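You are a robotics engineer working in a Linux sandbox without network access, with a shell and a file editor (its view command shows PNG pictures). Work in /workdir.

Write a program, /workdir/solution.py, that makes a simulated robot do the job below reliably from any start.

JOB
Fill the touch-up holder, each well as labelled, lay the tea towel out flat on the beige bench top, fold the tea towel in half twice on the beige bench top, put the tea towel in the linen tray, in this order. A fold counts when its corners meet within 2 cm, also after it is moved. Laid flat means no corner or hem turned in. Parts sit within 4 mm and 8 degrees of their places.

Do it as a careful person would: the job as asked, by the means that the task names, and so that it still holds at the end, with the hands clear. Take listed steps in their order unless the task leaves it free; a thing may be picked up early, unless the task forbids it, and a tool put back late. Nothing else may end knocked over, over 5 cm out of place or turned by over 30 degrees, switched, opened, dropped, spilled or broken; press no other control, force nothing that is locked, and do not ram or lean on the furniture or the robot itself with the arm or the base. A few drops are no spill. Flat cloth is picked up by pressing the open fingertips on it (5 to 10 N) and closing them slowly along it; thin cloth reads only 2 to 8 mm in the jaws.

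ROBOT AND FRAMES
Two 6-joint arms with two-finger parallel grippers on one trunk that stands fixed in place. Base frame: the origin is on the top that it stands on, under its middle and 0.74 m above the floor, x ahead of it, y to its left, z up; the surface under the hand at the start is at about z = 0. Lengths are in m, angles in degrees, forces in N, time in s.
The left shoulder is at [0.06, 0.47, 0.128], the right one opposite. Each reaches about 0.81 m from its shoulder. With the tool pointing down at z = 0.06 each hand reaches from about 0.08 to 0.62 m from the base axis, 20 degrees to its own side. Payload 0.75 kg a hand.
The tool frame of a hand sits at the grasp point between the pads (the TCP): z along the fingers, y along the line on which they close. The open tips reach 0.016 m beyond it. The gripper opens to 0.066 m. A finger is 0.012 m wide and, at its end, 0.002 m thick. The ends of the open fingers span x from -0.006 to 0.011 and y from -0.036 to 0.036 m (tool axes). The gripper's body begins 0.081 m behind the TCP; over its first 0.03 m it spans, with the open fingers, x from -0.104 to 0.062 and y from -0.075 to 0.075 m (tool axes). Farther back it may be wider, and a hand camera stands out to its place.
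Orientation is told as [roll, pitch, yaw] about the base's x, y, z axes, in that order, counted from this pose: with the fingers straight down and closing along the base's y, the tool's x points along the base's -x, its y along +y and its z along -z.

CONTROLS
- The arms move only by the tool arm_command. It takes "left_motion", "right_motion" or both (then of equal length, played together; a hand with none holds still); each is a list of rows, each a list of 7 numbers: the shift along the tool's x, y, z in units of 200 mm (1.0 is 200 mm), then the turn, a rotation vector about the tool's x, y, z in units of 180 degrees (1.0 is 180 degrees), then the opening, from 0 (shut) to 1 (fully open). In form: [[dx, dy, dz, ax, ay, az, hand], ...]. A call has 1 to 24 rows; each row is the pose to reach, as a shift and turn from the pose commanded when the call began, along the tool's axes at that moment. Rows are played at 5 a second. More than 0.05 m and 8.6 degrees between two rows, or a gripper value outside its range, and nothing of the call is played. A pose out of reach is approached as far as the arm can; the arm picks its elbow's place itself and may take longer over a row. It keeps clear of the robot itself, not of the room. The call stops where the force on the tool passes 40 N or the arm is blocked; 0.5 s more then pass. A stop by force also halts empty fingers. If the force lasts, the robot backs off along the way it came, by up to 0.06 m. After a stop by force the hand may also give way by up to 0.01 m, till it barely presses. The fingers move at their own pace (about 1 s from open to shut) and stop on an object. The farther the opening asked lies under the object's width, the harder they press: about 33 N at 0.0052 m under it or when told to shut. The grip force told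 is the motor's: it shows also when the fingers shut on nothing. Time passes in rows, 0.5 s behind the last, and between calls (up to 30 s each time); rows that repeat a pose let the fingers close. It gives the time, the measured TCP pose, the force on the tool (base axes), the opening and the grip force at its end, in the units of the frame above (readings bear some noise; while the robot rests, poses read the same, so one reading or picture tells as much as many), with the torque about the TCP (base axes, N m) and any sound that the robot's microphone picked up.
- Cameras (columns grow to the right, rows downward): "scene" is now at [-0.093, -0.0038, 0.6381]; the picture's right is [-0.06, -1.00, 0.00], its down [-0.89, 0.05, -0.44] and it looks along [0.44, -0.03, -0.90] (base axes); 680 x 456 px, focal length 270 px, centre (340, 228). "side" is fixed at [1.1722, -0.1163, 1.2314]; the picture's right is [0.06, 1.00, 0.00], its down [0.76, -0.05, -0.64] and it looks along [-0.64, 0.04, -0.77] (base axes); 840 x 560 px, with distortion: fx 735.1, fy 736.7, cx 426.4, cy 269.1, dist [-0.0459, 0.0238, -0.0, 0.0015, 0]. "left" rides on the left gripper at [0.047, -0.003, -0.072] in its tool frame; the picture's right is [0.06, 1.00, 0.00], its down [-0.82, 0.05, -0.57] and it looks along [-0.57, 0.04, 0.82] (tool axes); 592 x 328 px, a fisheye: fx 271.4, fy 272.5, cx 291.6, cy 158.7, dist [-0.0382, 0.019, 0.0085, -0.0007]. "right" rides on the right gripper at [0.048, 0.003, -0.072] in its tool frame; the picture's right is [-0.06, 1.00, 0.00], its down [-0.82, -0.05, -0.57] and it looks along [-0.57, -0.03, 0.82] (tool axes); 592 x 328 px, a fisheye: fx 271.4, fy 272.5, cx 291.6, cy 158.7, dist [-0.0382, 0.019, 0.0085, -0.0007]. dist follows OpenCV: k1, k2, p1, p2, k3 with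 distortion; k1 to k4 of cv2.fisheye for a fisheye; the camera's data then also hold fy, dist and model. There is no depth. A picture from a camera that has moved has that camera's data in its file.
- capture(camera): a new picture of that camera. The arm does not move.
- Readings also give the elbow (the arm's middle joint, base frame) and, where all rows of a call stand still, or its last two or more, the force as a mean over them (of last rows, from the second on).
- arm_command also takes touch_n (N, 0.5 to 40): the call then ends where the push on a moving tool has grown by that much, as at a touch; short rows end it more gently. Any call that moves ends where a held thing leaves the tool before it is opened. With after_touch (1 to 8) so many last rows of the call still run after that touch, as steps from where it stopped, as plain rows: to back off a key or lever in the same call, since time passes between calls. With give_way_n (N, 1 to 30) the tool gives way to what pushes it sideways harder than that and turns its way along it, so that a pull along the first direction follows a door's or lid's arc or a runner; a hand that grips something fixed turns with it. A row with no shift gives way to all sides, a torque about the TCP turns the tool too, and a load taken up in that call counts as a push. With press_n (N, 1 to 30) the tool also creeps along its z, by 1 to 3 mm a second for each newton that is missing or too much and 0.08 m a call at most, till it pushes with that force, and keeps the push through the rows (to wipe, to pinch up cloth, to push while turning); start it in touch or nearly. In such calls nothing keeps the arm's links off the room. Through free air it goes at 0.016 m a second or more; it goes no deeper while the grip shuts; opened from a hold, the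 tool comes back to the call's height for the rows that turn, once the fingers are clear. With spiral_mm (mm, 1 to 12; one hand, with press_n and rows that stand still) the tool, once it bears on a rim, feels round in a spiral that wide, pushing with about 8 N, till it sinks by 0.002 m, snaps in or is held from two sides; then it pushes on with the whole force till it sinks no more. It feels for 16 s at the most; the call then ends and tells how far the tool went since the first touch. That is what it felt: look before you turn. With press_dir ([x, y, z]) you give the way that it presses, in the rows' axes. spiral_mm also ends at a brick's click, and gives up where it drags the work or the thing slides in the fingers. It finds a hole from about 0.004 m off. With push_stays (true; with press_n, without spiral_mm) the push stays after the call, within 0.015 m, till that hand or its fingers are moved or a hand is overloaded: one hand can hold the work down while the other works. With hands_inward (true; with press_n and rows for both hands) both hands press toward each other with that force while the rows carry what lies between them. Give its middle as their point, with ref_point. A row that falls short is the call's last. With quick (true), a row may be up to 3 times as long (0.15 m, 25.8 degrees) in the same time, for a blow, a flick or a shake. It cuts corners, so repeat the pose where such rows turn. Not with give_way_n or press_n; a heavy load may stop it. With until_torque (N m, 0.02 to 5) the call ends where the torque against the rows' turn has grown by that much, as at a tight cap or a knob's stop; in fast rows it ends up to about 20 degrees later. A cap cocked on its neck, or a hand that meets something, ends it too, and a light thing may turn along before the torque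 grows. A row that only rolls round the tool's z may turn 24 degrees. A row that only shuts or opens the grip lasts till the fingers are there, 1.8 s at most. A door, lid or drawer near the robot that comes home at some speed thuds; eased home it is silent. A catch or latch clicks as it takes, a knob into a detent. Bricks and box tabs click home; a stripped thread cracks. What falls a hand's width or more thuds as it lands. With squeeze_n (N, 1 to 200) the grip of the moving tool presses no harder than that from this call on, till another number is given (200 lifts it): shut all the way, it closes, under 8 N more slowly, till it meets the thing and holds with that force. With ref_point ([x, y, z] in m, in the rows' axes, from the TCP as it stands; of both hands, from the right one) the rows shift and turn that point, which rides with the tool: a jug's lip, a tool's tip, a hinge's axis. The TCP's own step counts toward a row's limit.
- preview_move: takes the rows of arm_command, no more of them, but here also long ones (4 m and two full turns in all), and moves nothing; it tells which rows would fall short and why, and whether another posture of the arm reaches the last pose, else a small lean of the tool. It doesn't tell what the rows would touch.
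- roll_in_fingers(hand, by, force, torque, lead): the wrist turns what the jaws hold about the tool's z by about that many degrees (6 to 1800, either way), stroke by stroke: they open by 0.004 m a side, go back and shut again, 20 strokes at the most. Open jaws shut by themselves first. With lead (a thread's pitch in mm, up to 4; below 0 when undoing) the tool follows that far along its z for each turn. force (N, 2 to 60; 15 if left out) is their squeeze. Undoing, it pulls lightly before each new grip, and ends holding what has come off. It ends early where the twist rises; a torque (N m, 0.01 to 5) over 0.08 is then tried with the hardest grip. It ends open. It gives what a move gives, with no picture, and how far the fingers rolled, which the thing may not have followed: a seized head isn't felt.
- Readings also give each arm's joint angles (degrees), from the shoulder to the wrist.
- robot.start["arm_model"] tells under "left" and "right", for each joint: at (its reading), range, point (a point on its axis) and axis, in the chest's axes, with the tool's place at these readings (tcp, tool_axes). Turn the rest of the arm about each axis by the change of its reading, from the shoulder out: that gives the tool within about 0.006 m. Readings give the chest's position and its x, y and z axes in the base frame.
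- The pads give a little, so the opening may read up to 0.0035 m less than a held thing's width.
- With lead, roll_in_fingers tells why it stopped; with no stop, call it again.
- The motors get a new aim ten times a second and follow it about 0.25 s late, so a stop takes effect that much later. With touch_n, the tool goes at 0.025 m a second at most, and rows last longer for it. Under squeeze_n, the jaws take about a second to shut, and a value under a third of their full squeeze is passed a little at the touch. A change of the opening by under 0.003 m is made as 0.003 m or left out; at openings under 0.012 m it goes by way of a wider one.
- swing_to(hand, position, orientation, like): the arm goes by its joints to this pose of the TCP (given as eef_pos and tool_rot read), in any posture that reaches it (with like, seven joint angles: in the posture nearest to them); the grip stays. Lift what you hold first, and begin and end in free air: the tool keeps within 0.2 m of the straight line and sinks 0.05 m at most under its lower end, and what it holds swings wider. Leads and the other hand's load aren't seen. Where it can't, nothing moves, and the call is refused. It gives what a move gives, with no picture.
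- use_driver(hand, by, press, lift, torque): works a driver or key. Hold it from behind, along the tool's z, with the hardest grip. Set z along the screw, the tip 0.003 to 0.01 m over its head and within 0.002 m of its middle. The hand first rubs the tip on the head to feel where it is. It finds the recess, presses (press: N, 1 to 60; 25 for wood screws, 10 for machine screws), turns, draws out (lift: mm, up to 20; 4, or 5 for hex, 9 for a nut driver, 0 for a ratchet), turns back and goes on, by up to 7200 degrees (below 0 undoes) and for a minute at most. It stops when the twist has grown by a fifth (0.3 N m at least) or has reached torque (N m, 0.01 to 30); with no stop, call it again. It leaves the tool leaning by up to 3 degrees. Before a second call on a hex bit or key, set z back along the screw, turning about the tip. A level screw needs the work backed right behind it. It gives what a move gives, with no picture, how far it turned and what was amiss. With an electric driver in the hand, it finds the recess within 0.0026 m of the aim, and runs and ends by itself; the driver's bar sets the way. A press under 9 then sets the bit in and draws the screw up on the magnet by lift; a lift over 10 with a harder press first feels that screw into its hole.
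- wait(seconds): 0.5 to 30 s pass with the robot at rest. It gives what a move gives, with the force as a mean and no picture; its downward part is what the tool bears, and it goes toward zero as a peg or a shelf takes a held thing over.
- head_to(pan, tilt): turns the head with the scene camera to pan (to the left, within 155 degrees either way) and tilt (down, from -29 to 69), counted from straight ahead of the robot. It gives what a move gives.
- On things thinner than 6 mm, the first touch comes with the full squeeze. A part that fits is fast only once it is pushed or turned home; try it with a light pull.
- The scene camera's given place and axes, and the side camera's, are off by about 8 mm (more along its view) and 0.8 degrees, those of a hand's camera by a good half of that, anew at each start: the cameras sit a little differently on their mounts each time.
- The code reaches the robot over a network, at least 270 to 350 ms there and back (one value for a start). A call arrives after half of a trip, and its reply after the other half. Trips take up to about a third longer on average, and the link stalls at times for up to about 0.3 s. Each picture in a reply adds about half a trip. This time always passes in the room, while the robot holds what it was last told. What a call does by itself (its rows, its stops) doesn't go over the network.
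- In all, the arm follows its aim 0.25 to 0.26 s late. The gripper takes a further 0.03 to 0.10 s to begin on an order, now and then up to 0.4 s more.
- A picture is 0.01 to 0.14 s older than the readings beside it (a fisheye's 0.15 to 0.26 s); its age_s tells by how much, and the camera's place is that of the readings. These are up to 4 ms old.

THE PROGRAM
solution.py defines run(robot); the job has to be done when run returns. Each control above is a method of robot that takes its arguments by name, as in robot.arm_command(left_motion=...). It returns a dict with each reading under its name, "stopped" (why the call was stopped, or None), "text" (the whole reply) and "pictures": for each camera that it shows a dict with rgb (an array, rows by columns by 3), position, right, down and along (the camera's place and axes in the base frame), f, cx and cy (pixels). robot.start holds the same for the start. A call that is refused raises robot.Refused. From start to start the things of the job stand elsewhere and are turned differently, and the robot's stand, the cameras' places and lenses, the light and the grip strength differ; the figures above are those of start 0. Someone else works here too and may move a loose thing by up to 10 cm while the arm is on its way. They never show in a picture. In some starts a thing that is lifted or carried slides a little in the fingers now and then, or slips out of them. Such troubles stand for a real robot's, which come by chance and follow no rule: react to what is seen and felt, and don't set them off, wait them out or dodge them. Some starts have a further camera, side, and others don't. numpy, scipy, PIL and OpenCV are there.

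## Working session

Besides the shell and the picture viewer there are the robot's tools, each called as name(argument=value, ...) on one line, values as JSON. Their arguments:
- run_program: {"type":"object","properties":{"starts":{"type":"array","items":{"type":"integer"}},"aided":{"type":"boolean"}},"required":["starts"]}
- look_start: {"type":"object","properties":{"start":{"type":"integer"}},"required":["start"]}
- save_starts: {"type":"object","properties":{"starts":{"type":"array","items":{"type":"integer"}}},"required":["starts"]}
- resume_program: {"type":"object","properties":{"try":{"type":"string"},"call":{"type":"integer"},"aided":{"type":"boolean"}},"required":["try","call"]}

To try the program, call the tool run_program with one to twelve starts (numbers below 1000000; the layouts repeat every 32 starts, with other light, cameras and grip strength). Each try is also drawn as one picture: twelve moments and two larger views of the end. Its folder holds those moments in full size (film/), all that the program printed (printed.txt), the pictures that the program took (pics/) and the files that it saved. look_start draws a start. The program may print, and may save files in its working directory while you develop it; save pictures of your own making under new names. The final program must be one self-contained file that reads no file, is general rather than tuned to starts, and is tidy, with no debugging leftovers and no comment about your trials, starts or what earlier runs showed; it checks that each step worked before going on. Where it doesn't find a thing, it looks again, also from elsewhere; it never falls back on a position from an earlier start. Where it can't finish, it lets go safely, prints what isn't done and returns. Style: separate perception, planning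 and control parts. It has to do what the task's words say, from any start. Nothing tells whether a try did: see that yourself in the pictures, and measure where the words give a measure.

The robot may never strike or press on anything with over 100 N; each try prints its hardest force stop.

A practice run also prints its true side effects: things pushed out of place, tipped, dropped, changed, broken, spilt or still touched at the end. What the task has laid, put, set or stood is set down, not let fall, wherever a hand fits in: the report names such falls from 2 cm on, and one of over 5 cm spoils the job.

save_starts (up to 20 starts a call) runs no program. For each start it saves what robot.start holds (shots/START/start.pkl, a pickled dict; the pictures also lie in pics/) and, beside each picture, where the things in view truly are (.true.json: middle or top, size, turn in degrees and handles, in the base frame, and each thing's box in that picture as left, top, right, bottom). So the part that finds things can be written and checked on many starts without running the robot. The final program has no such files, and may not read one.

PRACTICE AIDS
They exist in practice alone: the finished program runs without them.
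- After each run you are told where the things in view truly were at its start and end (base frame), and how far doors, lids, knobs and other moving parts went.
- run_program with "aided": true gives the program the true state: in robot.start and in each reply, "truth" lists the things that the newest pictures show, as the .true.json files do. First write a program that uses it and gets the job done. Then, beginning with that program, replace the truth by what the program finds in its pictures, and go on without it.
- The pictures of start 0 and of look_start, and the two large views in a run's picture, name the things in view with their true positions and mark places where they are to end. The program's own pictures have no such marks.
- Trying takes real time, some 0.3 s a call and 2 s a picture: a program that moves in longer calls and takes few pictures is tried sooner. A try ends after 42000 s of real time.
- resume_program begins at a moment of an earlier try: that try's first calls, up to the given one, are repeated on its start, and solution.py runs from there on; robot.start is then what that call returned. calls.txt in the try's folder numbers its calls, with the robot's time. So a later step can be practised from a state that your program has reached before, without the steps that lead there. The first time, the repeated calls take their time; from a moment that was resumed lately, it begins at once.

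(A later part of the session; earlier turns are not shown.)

```bash
cd /workdir && cat src/30_plan.py src/40_control.py src/50_setup.py
```

```text
# ======================================================================================
# Planning: where to look from, and how to take and set the containers
# ======================================================================================

SAFE_HEIGHT = 0.17
CAMERA_PLACE = np.array([0.0475, 0.0, -0.072])
CLEAR_SIGHT = unit([-0.35, 0.0, 0.94])


def parking_pose(kinematics):
    return Pose(np.array([0.31, kinematics.shoulder[1] * 1.03, 0.25]), pointing_down(0.0))


def looking_at(point, R, distance):
    """The tool pose from which the hand camera sees a point ahead of the fingertips."""
    return Pose(point - R @ (CAMERA_PLACE + distance * CLEAR_SIGHT), R)


def calibration_poses(kinematics, point, count):
    """Tool poses in varied postures from which a point is seen from above, as near as the arm can get."""
    def good(pose):
        sight = unit(placed(pose, CAMERA_PLACE) - point)
        return pose.p[2] > SAFE_HEIGHT and sight[2] > 0.56 and kinematics.margin(pose) > 0.05

    toward = kinematics.azimuth(point)
    poses = []
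    for yaw, lean, aside in np.radians([(0, 0, 0), (60, 0, 0), (25, 25, 70), (0, -22, 0), (-25, 25, -70), (-60, 0, 0),
                                        (0, 33, 0), (-50, 38, 0), (-85, 48, 0), (-20, 35, -20), (20, 35, 15),
                                        (50, 38, 0), (85, 48, 0), (0, 28, 0)]):
        R = pointing_down(toward + yaw, lean, toward + aside)
        poses += itertools.islice(filter(good, (looking_at(point, R, far) for far in np.arange(0.24, 0.55, 0.01))), 1)
    return poses[:count]


def arc(kinematics, start, goal, pieces=6, roll_delay=1.0):
    """Poses from start to goal along which the joints and the height change evenly; the roll may lag or lead."""
    first, last = kinematics.inverse(start), kinematics.inverse(goal)
    powers = np.array([1, 1, 1, 1, 1, roll_delay])
    return [raised(kinematics.forward(first + t ** powers * (last - first)), start.p[2] + t * (goal.p[2] - start.p[2]))
            for t in np.linspace(0, 1, pieces + 1)[1:-1]] + [goal]


def raised(pose, z):
    return Pose(at(pose.p, z), pose.R)


def skin(corners, spacing=0.008):
    """Points on the faces of a box-like solid with these eight corners."""
    grid = corners.reshape(2, 2, 2, 3)
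    shares = [np.linspace(0, 1, int(length(np.diff(grid, axis=axis)).max() / spacing) + 2) for axis in range(3)]
    mesh = box(*shares)
    mesh = mesh[((mesh == 0) | (mesh == 1)).any(axis=1)]
    u, v, w = (np.stack([1 - share, share], axis=1) for share in mesh.T)
    return np.einsum("ni,nj,nk,ijkd->nd", u, v, w, grid)


@functools.lru_cache(maxsize=64)
def hand_skin(gap):
    return np.vstack([skin(part, 0.007) for part in finger_parts(gap)] + [skin(part, 0.014) for part in hand_parts()])


class Obstacles:
    """Upright columns and the holder, which a hand has to keep clear of."""

    def __init__(self, arms, holder, containers):
        self.holder = holder
        columns = [(0.0, 0.0, POST_RADIUS + 0.008, 1.0), (0.0, 0.0, 0.06, 0.04)]
        for kinematics in arms:
            columns += [(*kinematics.shoulder[:2], *size) for size in ((FOOT_RADIUS, 0.075), (0.08, 0.11), (0.06, 0.18))]
        for kind, pose in containers.items():
            if stands(pose):
                columns += [(*pose.p[:2], radius, pose.p[2] + z + 0.002) for radius, z in profile(kind)[3::2]]
            else:
                along = placed(pose, np.linspace(0.1, 0.9, 5)[:, None] * kind.height * UP)
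                columns += [(x, y, kind.radius + 0.003, z + kind.radius) for x, y, z in along]
        self.columns = np.array(columns)

    def clearance(self, points):
        """The least distance of the points from any obstacle; below zero where they are inside one."""
        def distance(aside, above):
            return np.hypot(np.maximum(aside, 0), np.maximum(above, 0)) + np.minimum(np.maximum(aside, above), 0)

        columns = self.columns[length(self.columns[:, :2] - points[:, :2].mean(axis=0)) < 0.32]
        gaps = distance(length(points[:, None, :2] - columns[:, :2]) - columns[:, 2], points[:, 2:] - columns[:, 3])
        local = (points - self.holder.p) @ self.holder.R
        from_holder = distance((np.abs(local[:, :2]) - HOLDER_HALF).max(axis=1), local[:, 2] - HOLDER_TOP + 0.008)
        return min(gaps.min(initial=1.0), from_holder.min())


Grasp = namedtuple("Grasp", "pose gap clearance cost")
PAD_MIDDLE = np.array([0.003, 0.0, 0.0])
ENOUGH_CLEARANCE = 0.012
YAWS = np.radians(np.arange(-160, 161, 10))


def grip_height(kind):
    """As low as the well allows for a short container, and on the body for a bottle."""
    return max(0.047, kind.height - (0.042 if kind.bottle else 0.020))


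def best_hand_pose(kinematics, obstacles, options, gap):
    """Of poses with their costs, the reachable one that leaves the hand the most room for its cost."""
    points = hand_skin(gap)
    best = None
    for pose, cost in sorted(options, key=lambda option: option[1]):
        if best and cost >= best.cost:
            break
        if min(kinematics.margin(pose), kinematics.margin(raised(pose, SAFE_HEIGHT + 0.015))) > 0.03:
            clearance = min(obstacles.clearance(placed(pose, points)), 4 * placed(pose, points)[:, 2].min())
            cost += max(ENOUGH_CLEARANCE - clearance, 0.0)
            if best is None or cost < best.cost:
                best = Grasp(pose, gap, clearance, cost)
    return best


def tool_for(held, bottom, R):
    """The tool pose near orientation R that holds the container upright with its bottom at a point."""
    axis = R @ held.R[:, 2]
    upright = turn(unit(np.cross(axis, UP)) * np.arccos(np.clip(axis[2], -1, 1))) @ R
    return Pose(bottom - upright @ held.p, upright)


def plan_setting(kinematics, obstacles, kind, held, bottom):
    """How to stand a held container at a point and let go of it."""
    azimuth = kinematics.azimuth(bottom)
    options = [(tool_for(held, bottom, pointing_down(azimuth + yaw)), 0.002 * abs(yaw)) for yaw in YAWS]
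    return best_hand_pose(kinematics, obstacles, options, 2 * kind.radius + 0.009)


def plan_grasp(kinematics, obstacles, kind, container, seat):
    """How to take a standing container from above, with a lean that also suits its seat."""
    point = placed(container, grip_height(kind) * UP)
    azimuth = kinematics.azimuth(point)
    options = []
    for lean in np.radians([0, 10, -10, 20, -20]):
        poses = [Pose(point - R @ PAD_MIDDLE, R) for R in (pointing_down(azimuth + yaw, lean) for yaw in YAWS)]
        setting = plan_setting(kinematics, obstacles, kind, relative(poses[0], container), seat.p)
        if setting is not None:
            cost = 0.012 * abs(lean) + setting.cost
            options += [(pose, cost + 0.001 * abs(yaw)) for pose, yaw in zip(poses, YAWS)]
    return best_hand_pose(kinematics, obstacles, options, min(FULL_GAP, 2 * kind.radius + 0.016))


def free_spot(kinematics, obstacles):
    """A place on the bench, handy for the arm, with room round it."""
    spots = Chart((0.22, 0.14), (0.34, 0.46), 0.02).places.reshape(-1, 2)
    room = [min(obstacles.clearance(at([spot], 0.01)), 0.09) for spot in spots]
    return at(spots[np.argmax(room - 0.1 * np.abs(length(spots - kinematics.shoulder[:2]) - 0.3))], 0.0)


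def plan_righting(kinematics, obstacles, kind, container):
    """How to take a lying container: leaning, so that it can be stood up, or else from straight above."""
    point = placed(container, min(grip_height(kind), kind.height - 0.016) * UP)
    toward_bottom, spot = heading(-container.R[:, 2]), free_spot(kinematics, obstacles)
    gap = min(FULL_GAP, 2 * kind.radius + 0.016)
    options = []
    for lean, flip in itertools.product(np.radians([0, 30, 40, 50]), (0.0, np.pi)):
        R = pointing_down(toward_bottom + flip, lean, toward_bottom)
        pose = Pose(point - R @ PAD_MIDDLE, R)
        lowest = placed(pose, hand_skin(gap))[:, 2].min() - (point[2] - kind.radius)
        pose = raised(pose, pose.p[2] + max(0.004 - lowest, 0.0))
        setting = plan_setting(kinematics, obstacles, kind, relative(pose, container), spot)
        if lean == 0:
            options.append((pose, 0.015))
        elif setting is not None and setting.clearance > 0.008 and pose.p[2] < point[2] + 0.01:
            options.append((pose, setting.cost))
    return best_hand_pose(kinematics, obstacles, options, gap)


def plan_setting_aside(kinematics, obstacles, kind, held):
    """How to leave a held container on the bench: standing, or else lying with its cap toward the arm."""
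    spot = free_spot(kinematics, obstacles)
    if abs(held.R[2, 2]) > 0.3:
        return plan_setting(kinematics, obstacles, kind, held, spot)
    lying = lying_pose(kind, at(spot, kind.radius), kinematics.azimuth(spot) + np.pi)
    tool = compose(lying, relative(held, flat_pose((0.0, 0.0))))
    rolls = (turn(lying.R[:, 2] * angle) for angle in np.radians(np.arange(0, 360, 5)))
    tool = min((Pose(lying.p + R @ (tool.p - lying.p), R @ tool.R) for R in rolls), key=lambda pose: pose.R[2, 2])
    return best_hand_pose(kinematics, obstacles, [(tool, 0.0)], 2 * kind.radius + 0.012)


def plan_crossing(kinematics, obstacles, points, start, goal):
    """A route up from start and across to above goal, as low as the points of the hand and its load allow."""
    def route_at(z, roll_delay):
        top = raised(start, max(z, start.p[2]))
        return [top] + arc(kinematics, top, raised(goal, z), 24, roll_delay)

    def room(route):
        return min(0.022, *(obstacles.clearance(placed(pose, points)) for pose in route))

    highest = max(0.22, goal.p[2])
    roll_delay = max((1.0, 4.0, 0.25), key=lambda delay: room(route_at(highest, delay)))
    best = room(route_at(highest, roll_delay))
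    routes = (route_at(z, roll_delay) for z in np.append(np.arange(goal.p[2], highest, 0.01), highest))
    return next(route for route in routes if room(route) > best - 0.002)[::2]


# ======================================================================================
# Control: moving the arms and taking pictures
# ======================================================================================

ROW_TIME = 0.2
MAX_ROWS = 24
MAX_STEP = 0.045
MAX_TURN = np.radians(8.0)


class Trouble(Exception):
    """A step could not be done."""


class Arm:
    """One arm's latest readings and the pose that it was last told to take."""

    def __init__(self, side, reply):
        self.side = side
        self.kinematics = Kinematics(side)
        self.note(reply)
        self.command, self.command_known = self.read, False
        self.told_gap = min(self.gap, FULL_GAP)
        self.mount = None

    def note(self, reply):
        def reading(name):
            return np.array(reply[self.side + "_" + name], float)

        R = Rotation.from_euler("xyz", reading("tool_rot"), degrees=True).as_matrix() @ FINGERS_DOWN
        self.read = Pose(reading("eef_pos"), R)
        self.angles = reading("joint angles")
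        self.joints = self.kinematics.from_readings(self.angles)
        self.gap = float(reading("finger_gap"))
        self.force = reading("contact_force")

    @property
    def pose(self):
        """Where the tool truly is."""
        return self.kinematics.true_pose(self.read, self.joints)

    @property
    def aim(self):
        """Where the tool would truly be if it followed its command exactly."""
        return self.kinematics.true_pose(self.command, self.kinematics.inverse(self.command))

    def parts(self):
        return arm_parts(self.kinematics, self.joints + self.kinematics.joint_errors, self.gap)

    def rows(self, poses, gaps):
        steps = [relative(self.command, pose) for pose in poses]
        return [[*(step.p / 0.2).tolist(), *(Rotation.from_matrix(step.R).as_rotvec() / np.pi).tolist(),
                 float(np.clip(gap / FULL_GAP, 0, 1))] for step, gap in zip(steps, gaps)]


def timed(routes, speed):
    """Poses, one a row, along routes of equally many corners that are to be travelled together."""
    def rows_needed(a, b):
        return max(length(b.p - a.p) / min(speed * ROW_TIME, MAX_STEP), length(turn_between(a.R, b.R)) / MAX_TURN)

    needs = np.max([[rows_needed(a, b) for a, b in zip(route, route[1:])] for route in routes], axis=0)
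    reached = np.append(0.0, np.cumsum(needs + 1e-6))
    count = int(np.ceil(reached[-1]))
    places = np.interp(np.arange(1, count + 1) / count * reached[-1], reached, np.arange(len(reached)))
    legs = np.minimum(places.astype(int), len(needs) - 1)
    return [[blend(route[leg], route[leg + 1], place - leg) for leg, place in zip(legs, places)] for route in routes]


class Rig:
    """The robot's controls, in true poses."""

    def __init__(self, robot):
        self.robot = robot
        self.left, self.right = self.arms = [Arm(side, robot.start) for side in ("left", "right")]
        self.head_camera = None
        self.bench_colours = {}
        DEV['robot'] = robot; DEV['rig'] = self  # dev

    def call(self, control, **arguments):
        DEV['calls'] += 1  # dev
        reply = getattr(self.robot, control)(**arguments)
        if "left_eef_pos" in reply:
            for arm in self.arms:
                arm.note(reply)
        DEV['t'] = reply.get('t', DEV['t']); DEV['reply'] = reply  # dev
        if reply.get('truth'): DEV.setdefault('truth', {}).update({t['name']: t for t in reply['truth']})  # dev
        if reply['stopped']: log('   stopped:', reply['stopped'])  # dev
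        return reply

    def play(self, tracks, gaps, **options):
        """Plays each arm's poses (as read) with its openings; returns why it stopped early, if it did."""
        count = len(next(iter(tracks.values())))
        size = int(np.ceil(count / np.ceil(count / MAX_ROWS)))
        for first in range(0, count, size):
            part = slice(first, first + size)
            motions = {arm.side + "_motion": arm.rows(poses[part], gaps[arm][part]) for arm, poses in tracks.items()}
            reply = self.call("arm_command", **motions, **options)
            stopped = reply["stopped"] or next((key for key in reply if "out of reach" in key), None)
            if stopped and not reply["stopped"]: log('   SHORT', stopped, reply[stopped])  # dev
            for arm, poses in tracks.items():
                arm.command, arm.told_gap = poses[part][-1], gaps[arm][part][-1]
                if stopped or "press_n" in options:
                    arm.command, arm.command_known = arm.read, False
            if stopped:
                return stopped
        return None

    def travel(self, routes, speed=0.22, gap=None, rest=0, **options):
        """Takes each arm through its true poses; rest rows at the end stand still."""
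        tracks = timed([[arm.command] + [arm.kinematics.read_pose(pose) for pose in route]
                        for arm, route in routes.items()], speed)
        tracks = {arm: track + track[-1:] * rest for arm, track in zip(routes, tracks)}
        gaps = {arm: [arm.told_gap if gap is None else gap] * len(track) for arm, track in tracks.items()}
        return self.play(tracks, gaps, **options)

    def move(self, arm, *route, **options):
        return self.travel({arm: route}, **options)

    def shift(self, arm, offset, **options):
        """Moves the command by an offset in base axes."""
        aim = arm.aim
        return self.move(arm, Pose(aim.p + offset, aim.R), **options)

    def home_in(self, arm, goal, **options):
        """Moves so that the tool itself comes to the goal, if it trails its command as it does now."""
        aim, pose = arm.aim, arm.pose
        return self.move(arm, Pose(goal.p + aim.p - pose.p, aim.R @ pose.R.T @ goal.R), **options)

    def grip(self, arms, gap, rows=1, **options):
        """Takes the fingers to a gap, evenly over some rows."""
        gaps = {arm: np.linspace(min(arm.gap, FULL_GAP), gap, rows + 1)[1:] for arm in arms}
        return self.play({arm: [arm.command] * rows for arm in arms}, gaps, **options)

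    def swing(self, arm, pose):
        """Goes to a nearby pose by the joints, which also makes the command known again."""
        read = arm.kinematics.read_pose(pose)
        orientation = Rotation.from_matrix(read.R @ FINGERS_DOWN).as_euler("xyz", degrees=True)
        stopped = self.call("swing_to", hand=arm.side, position=read.p.tolist(), orientation=orientation.tolist(),
                            like=arm.angles.tolist())["stopped"]
        arm.command, arm.command_known = (arm.read, False) if stopped else (read, True)
        return stopped

    def regain_command(self, arm):
        if not arm.command_known:
            self.swing(arm, arm.aim)

    def capture(self, camera):
        return View(self.call("capture", camera=camera)["pictures"][camera])

    def _balanced(self, view, camera):
        bench = bench_colour_in(view)
        if bench is not None:
            self.bench_colours[camera] = bench
        balance(view, self.bench_colours.get(camera, BENCH_COLOUR))
        DEV['view'] = view  # dev
        return view

    def look(self, arm):
        """A picture from an arm's hand camera, with the robot's own parts marked as in the way."""
        view = self.capture(arm.side)
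        view.pose = compose(arm.pose, arm.mount or relative(arm.read, view.given))
        block(view, [placed(arm.pose, part) for part in finger_parts(arm.gap)], margin=4)
        block(view, self.other(arm).parts())
        return self._balanced(view, arm.side)

    def overview(self):
        """A picture from the head camera, with the arms marked as in the way."""
        view = self.capture("scene")
        view.pose = self.head_camera or view.given
        block(view, self.left.parts() + self.right.parts())
        return self._balanced(view, "scene")

    def other(self, arm):
        return self.right if arm is self.left else self.left


# ======================================================================================
# The job: getting the cameras and the arms to agree
# ======================================================================================

HEAD_TILT_DEGREES = 62.0


def park(rig, *arms):
    """Raises the hands and takes them to the sides, out of the head camera's way."""
    def route(arm):
        start = raised(arm.aim, max(arm.aim.p[2], SAFE_HEIGHT + 0.01))
        return [start] + arc(arm.kinematics, start, parking_pose(arm.kinematics))

    rig.travel({arm: route(arm) for arm in arms})
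    for arm in arms:
        rig.regain_command(arm)


def measure_mount(rig, arm):
    view = rig.capture(arm.side)
    arm.mount = find_camera_mount(view, relative(arm.read, view.given), arm.gap)
    return arm.mount is not None


def calibrate(rig, holder):
    """Learns the errors of both arms from pictures of the holder; returns the holder's pose."""
    sightings = []
    for arm in rig.arms:
        poses = calibration_poses(arm.kinematics, at(holder.p, HOLDER_TOP), 7)
        for y in (0.2, 0.3, 0.1):
            rig.move(arm, Pose(np.array([0.28, -y * arm.kinematics.mirror, SAFE_HEIGHT]), pointing_down(0.0)),
                     gap=FULL_GAP)
            if measure_mount(rig, arm):
                break
        else:
            raise Trouble(f"the {arm.side} camera does not show the fingertips")
        mount = arm.mount
        for pose in poses:
            rig.move(arm, pose, rest=1)
            view = rig.look(arm)
            yaws = heading(holder.R[:, 0]) + np.radians(np.arange(-9, 10, 3))
            rough, score = search_holder(view, holder.p, 0.08, yaws, 0.003)
            log('sighting', arm.side, arm.pose.p, (rough.p - holder.p) * 1000, score)  # dev
            camera = camera_against_holder(view, rough, [0.01] * 3 + [0.05] * 3, (7, 5, 3, 2, 1.5))
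            show_edges('cal', view)  # dev
            if camera is not None:
                sightings.append(Sighting(arm.kinematics, arm.read, arm.joints, mount, camera))
                holder, solved = solve_calibration(sightings, holder)
                for each in rig.arms:
                    if each.kinematics in solved:
                        each.kinematics.joint_errors, each.mount = solved[each.kinematics]
        log(arm.side, 'joint errors', np.degrees(arm.kinematics.joint_errors), 'mount', arm.mount.p, 'holder', holder.p, np.degrees(heading(holder.R[:, 0])))  # dev
        park(rig, arm)
    return holder


def line_up_head(rig, view, seen, holder):
    """Corrects the head camera's pose so that it sees the holder where the hands found it."""
    camera = camera_against_holder(view, seen, [0.004, 0.004, 0.012] + [0.012] * 3, (2, 1.5, 1))
    if camera is not None:
        view.pose = rig.head_camera = compose(holder, camera)


def find_holder(rig):
    """A picture of the head camera that shows the holder, and the holder's pose in it."""
    for pan in (0.0, 12.0, -8.0):
        rig.call("head_to", pan=pan, tilt=HEAD_TILT_DEGREES)
        view = rig.overview()
        holder = holder_in_overview(view)
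        if holder is not None:
            return view, holder
    raise Trouble("the holder was not found")


def set_up(rig):
    """Calibrates on the holder, anew if that is moved meanwhile; returns its pose and the bench's edges."""
    for arm in rig.arms:
        rig.regain_command(arm)
    park(rig, *rig.arms)
    _, before = find_holder(rig)
    for _ in range(3):
        holder = calibrate(rig, before)
        view, after = find_holder(rig)
        if length(after.p - before.p) < 0.004 and length(turn_between(after.R, before.R)) < 0.03:
            line_up_head(rig, view, after, holder)
            return holder, find_bench(view)
        before = after
    raise Trouble("the holder does not stay in its place")
```

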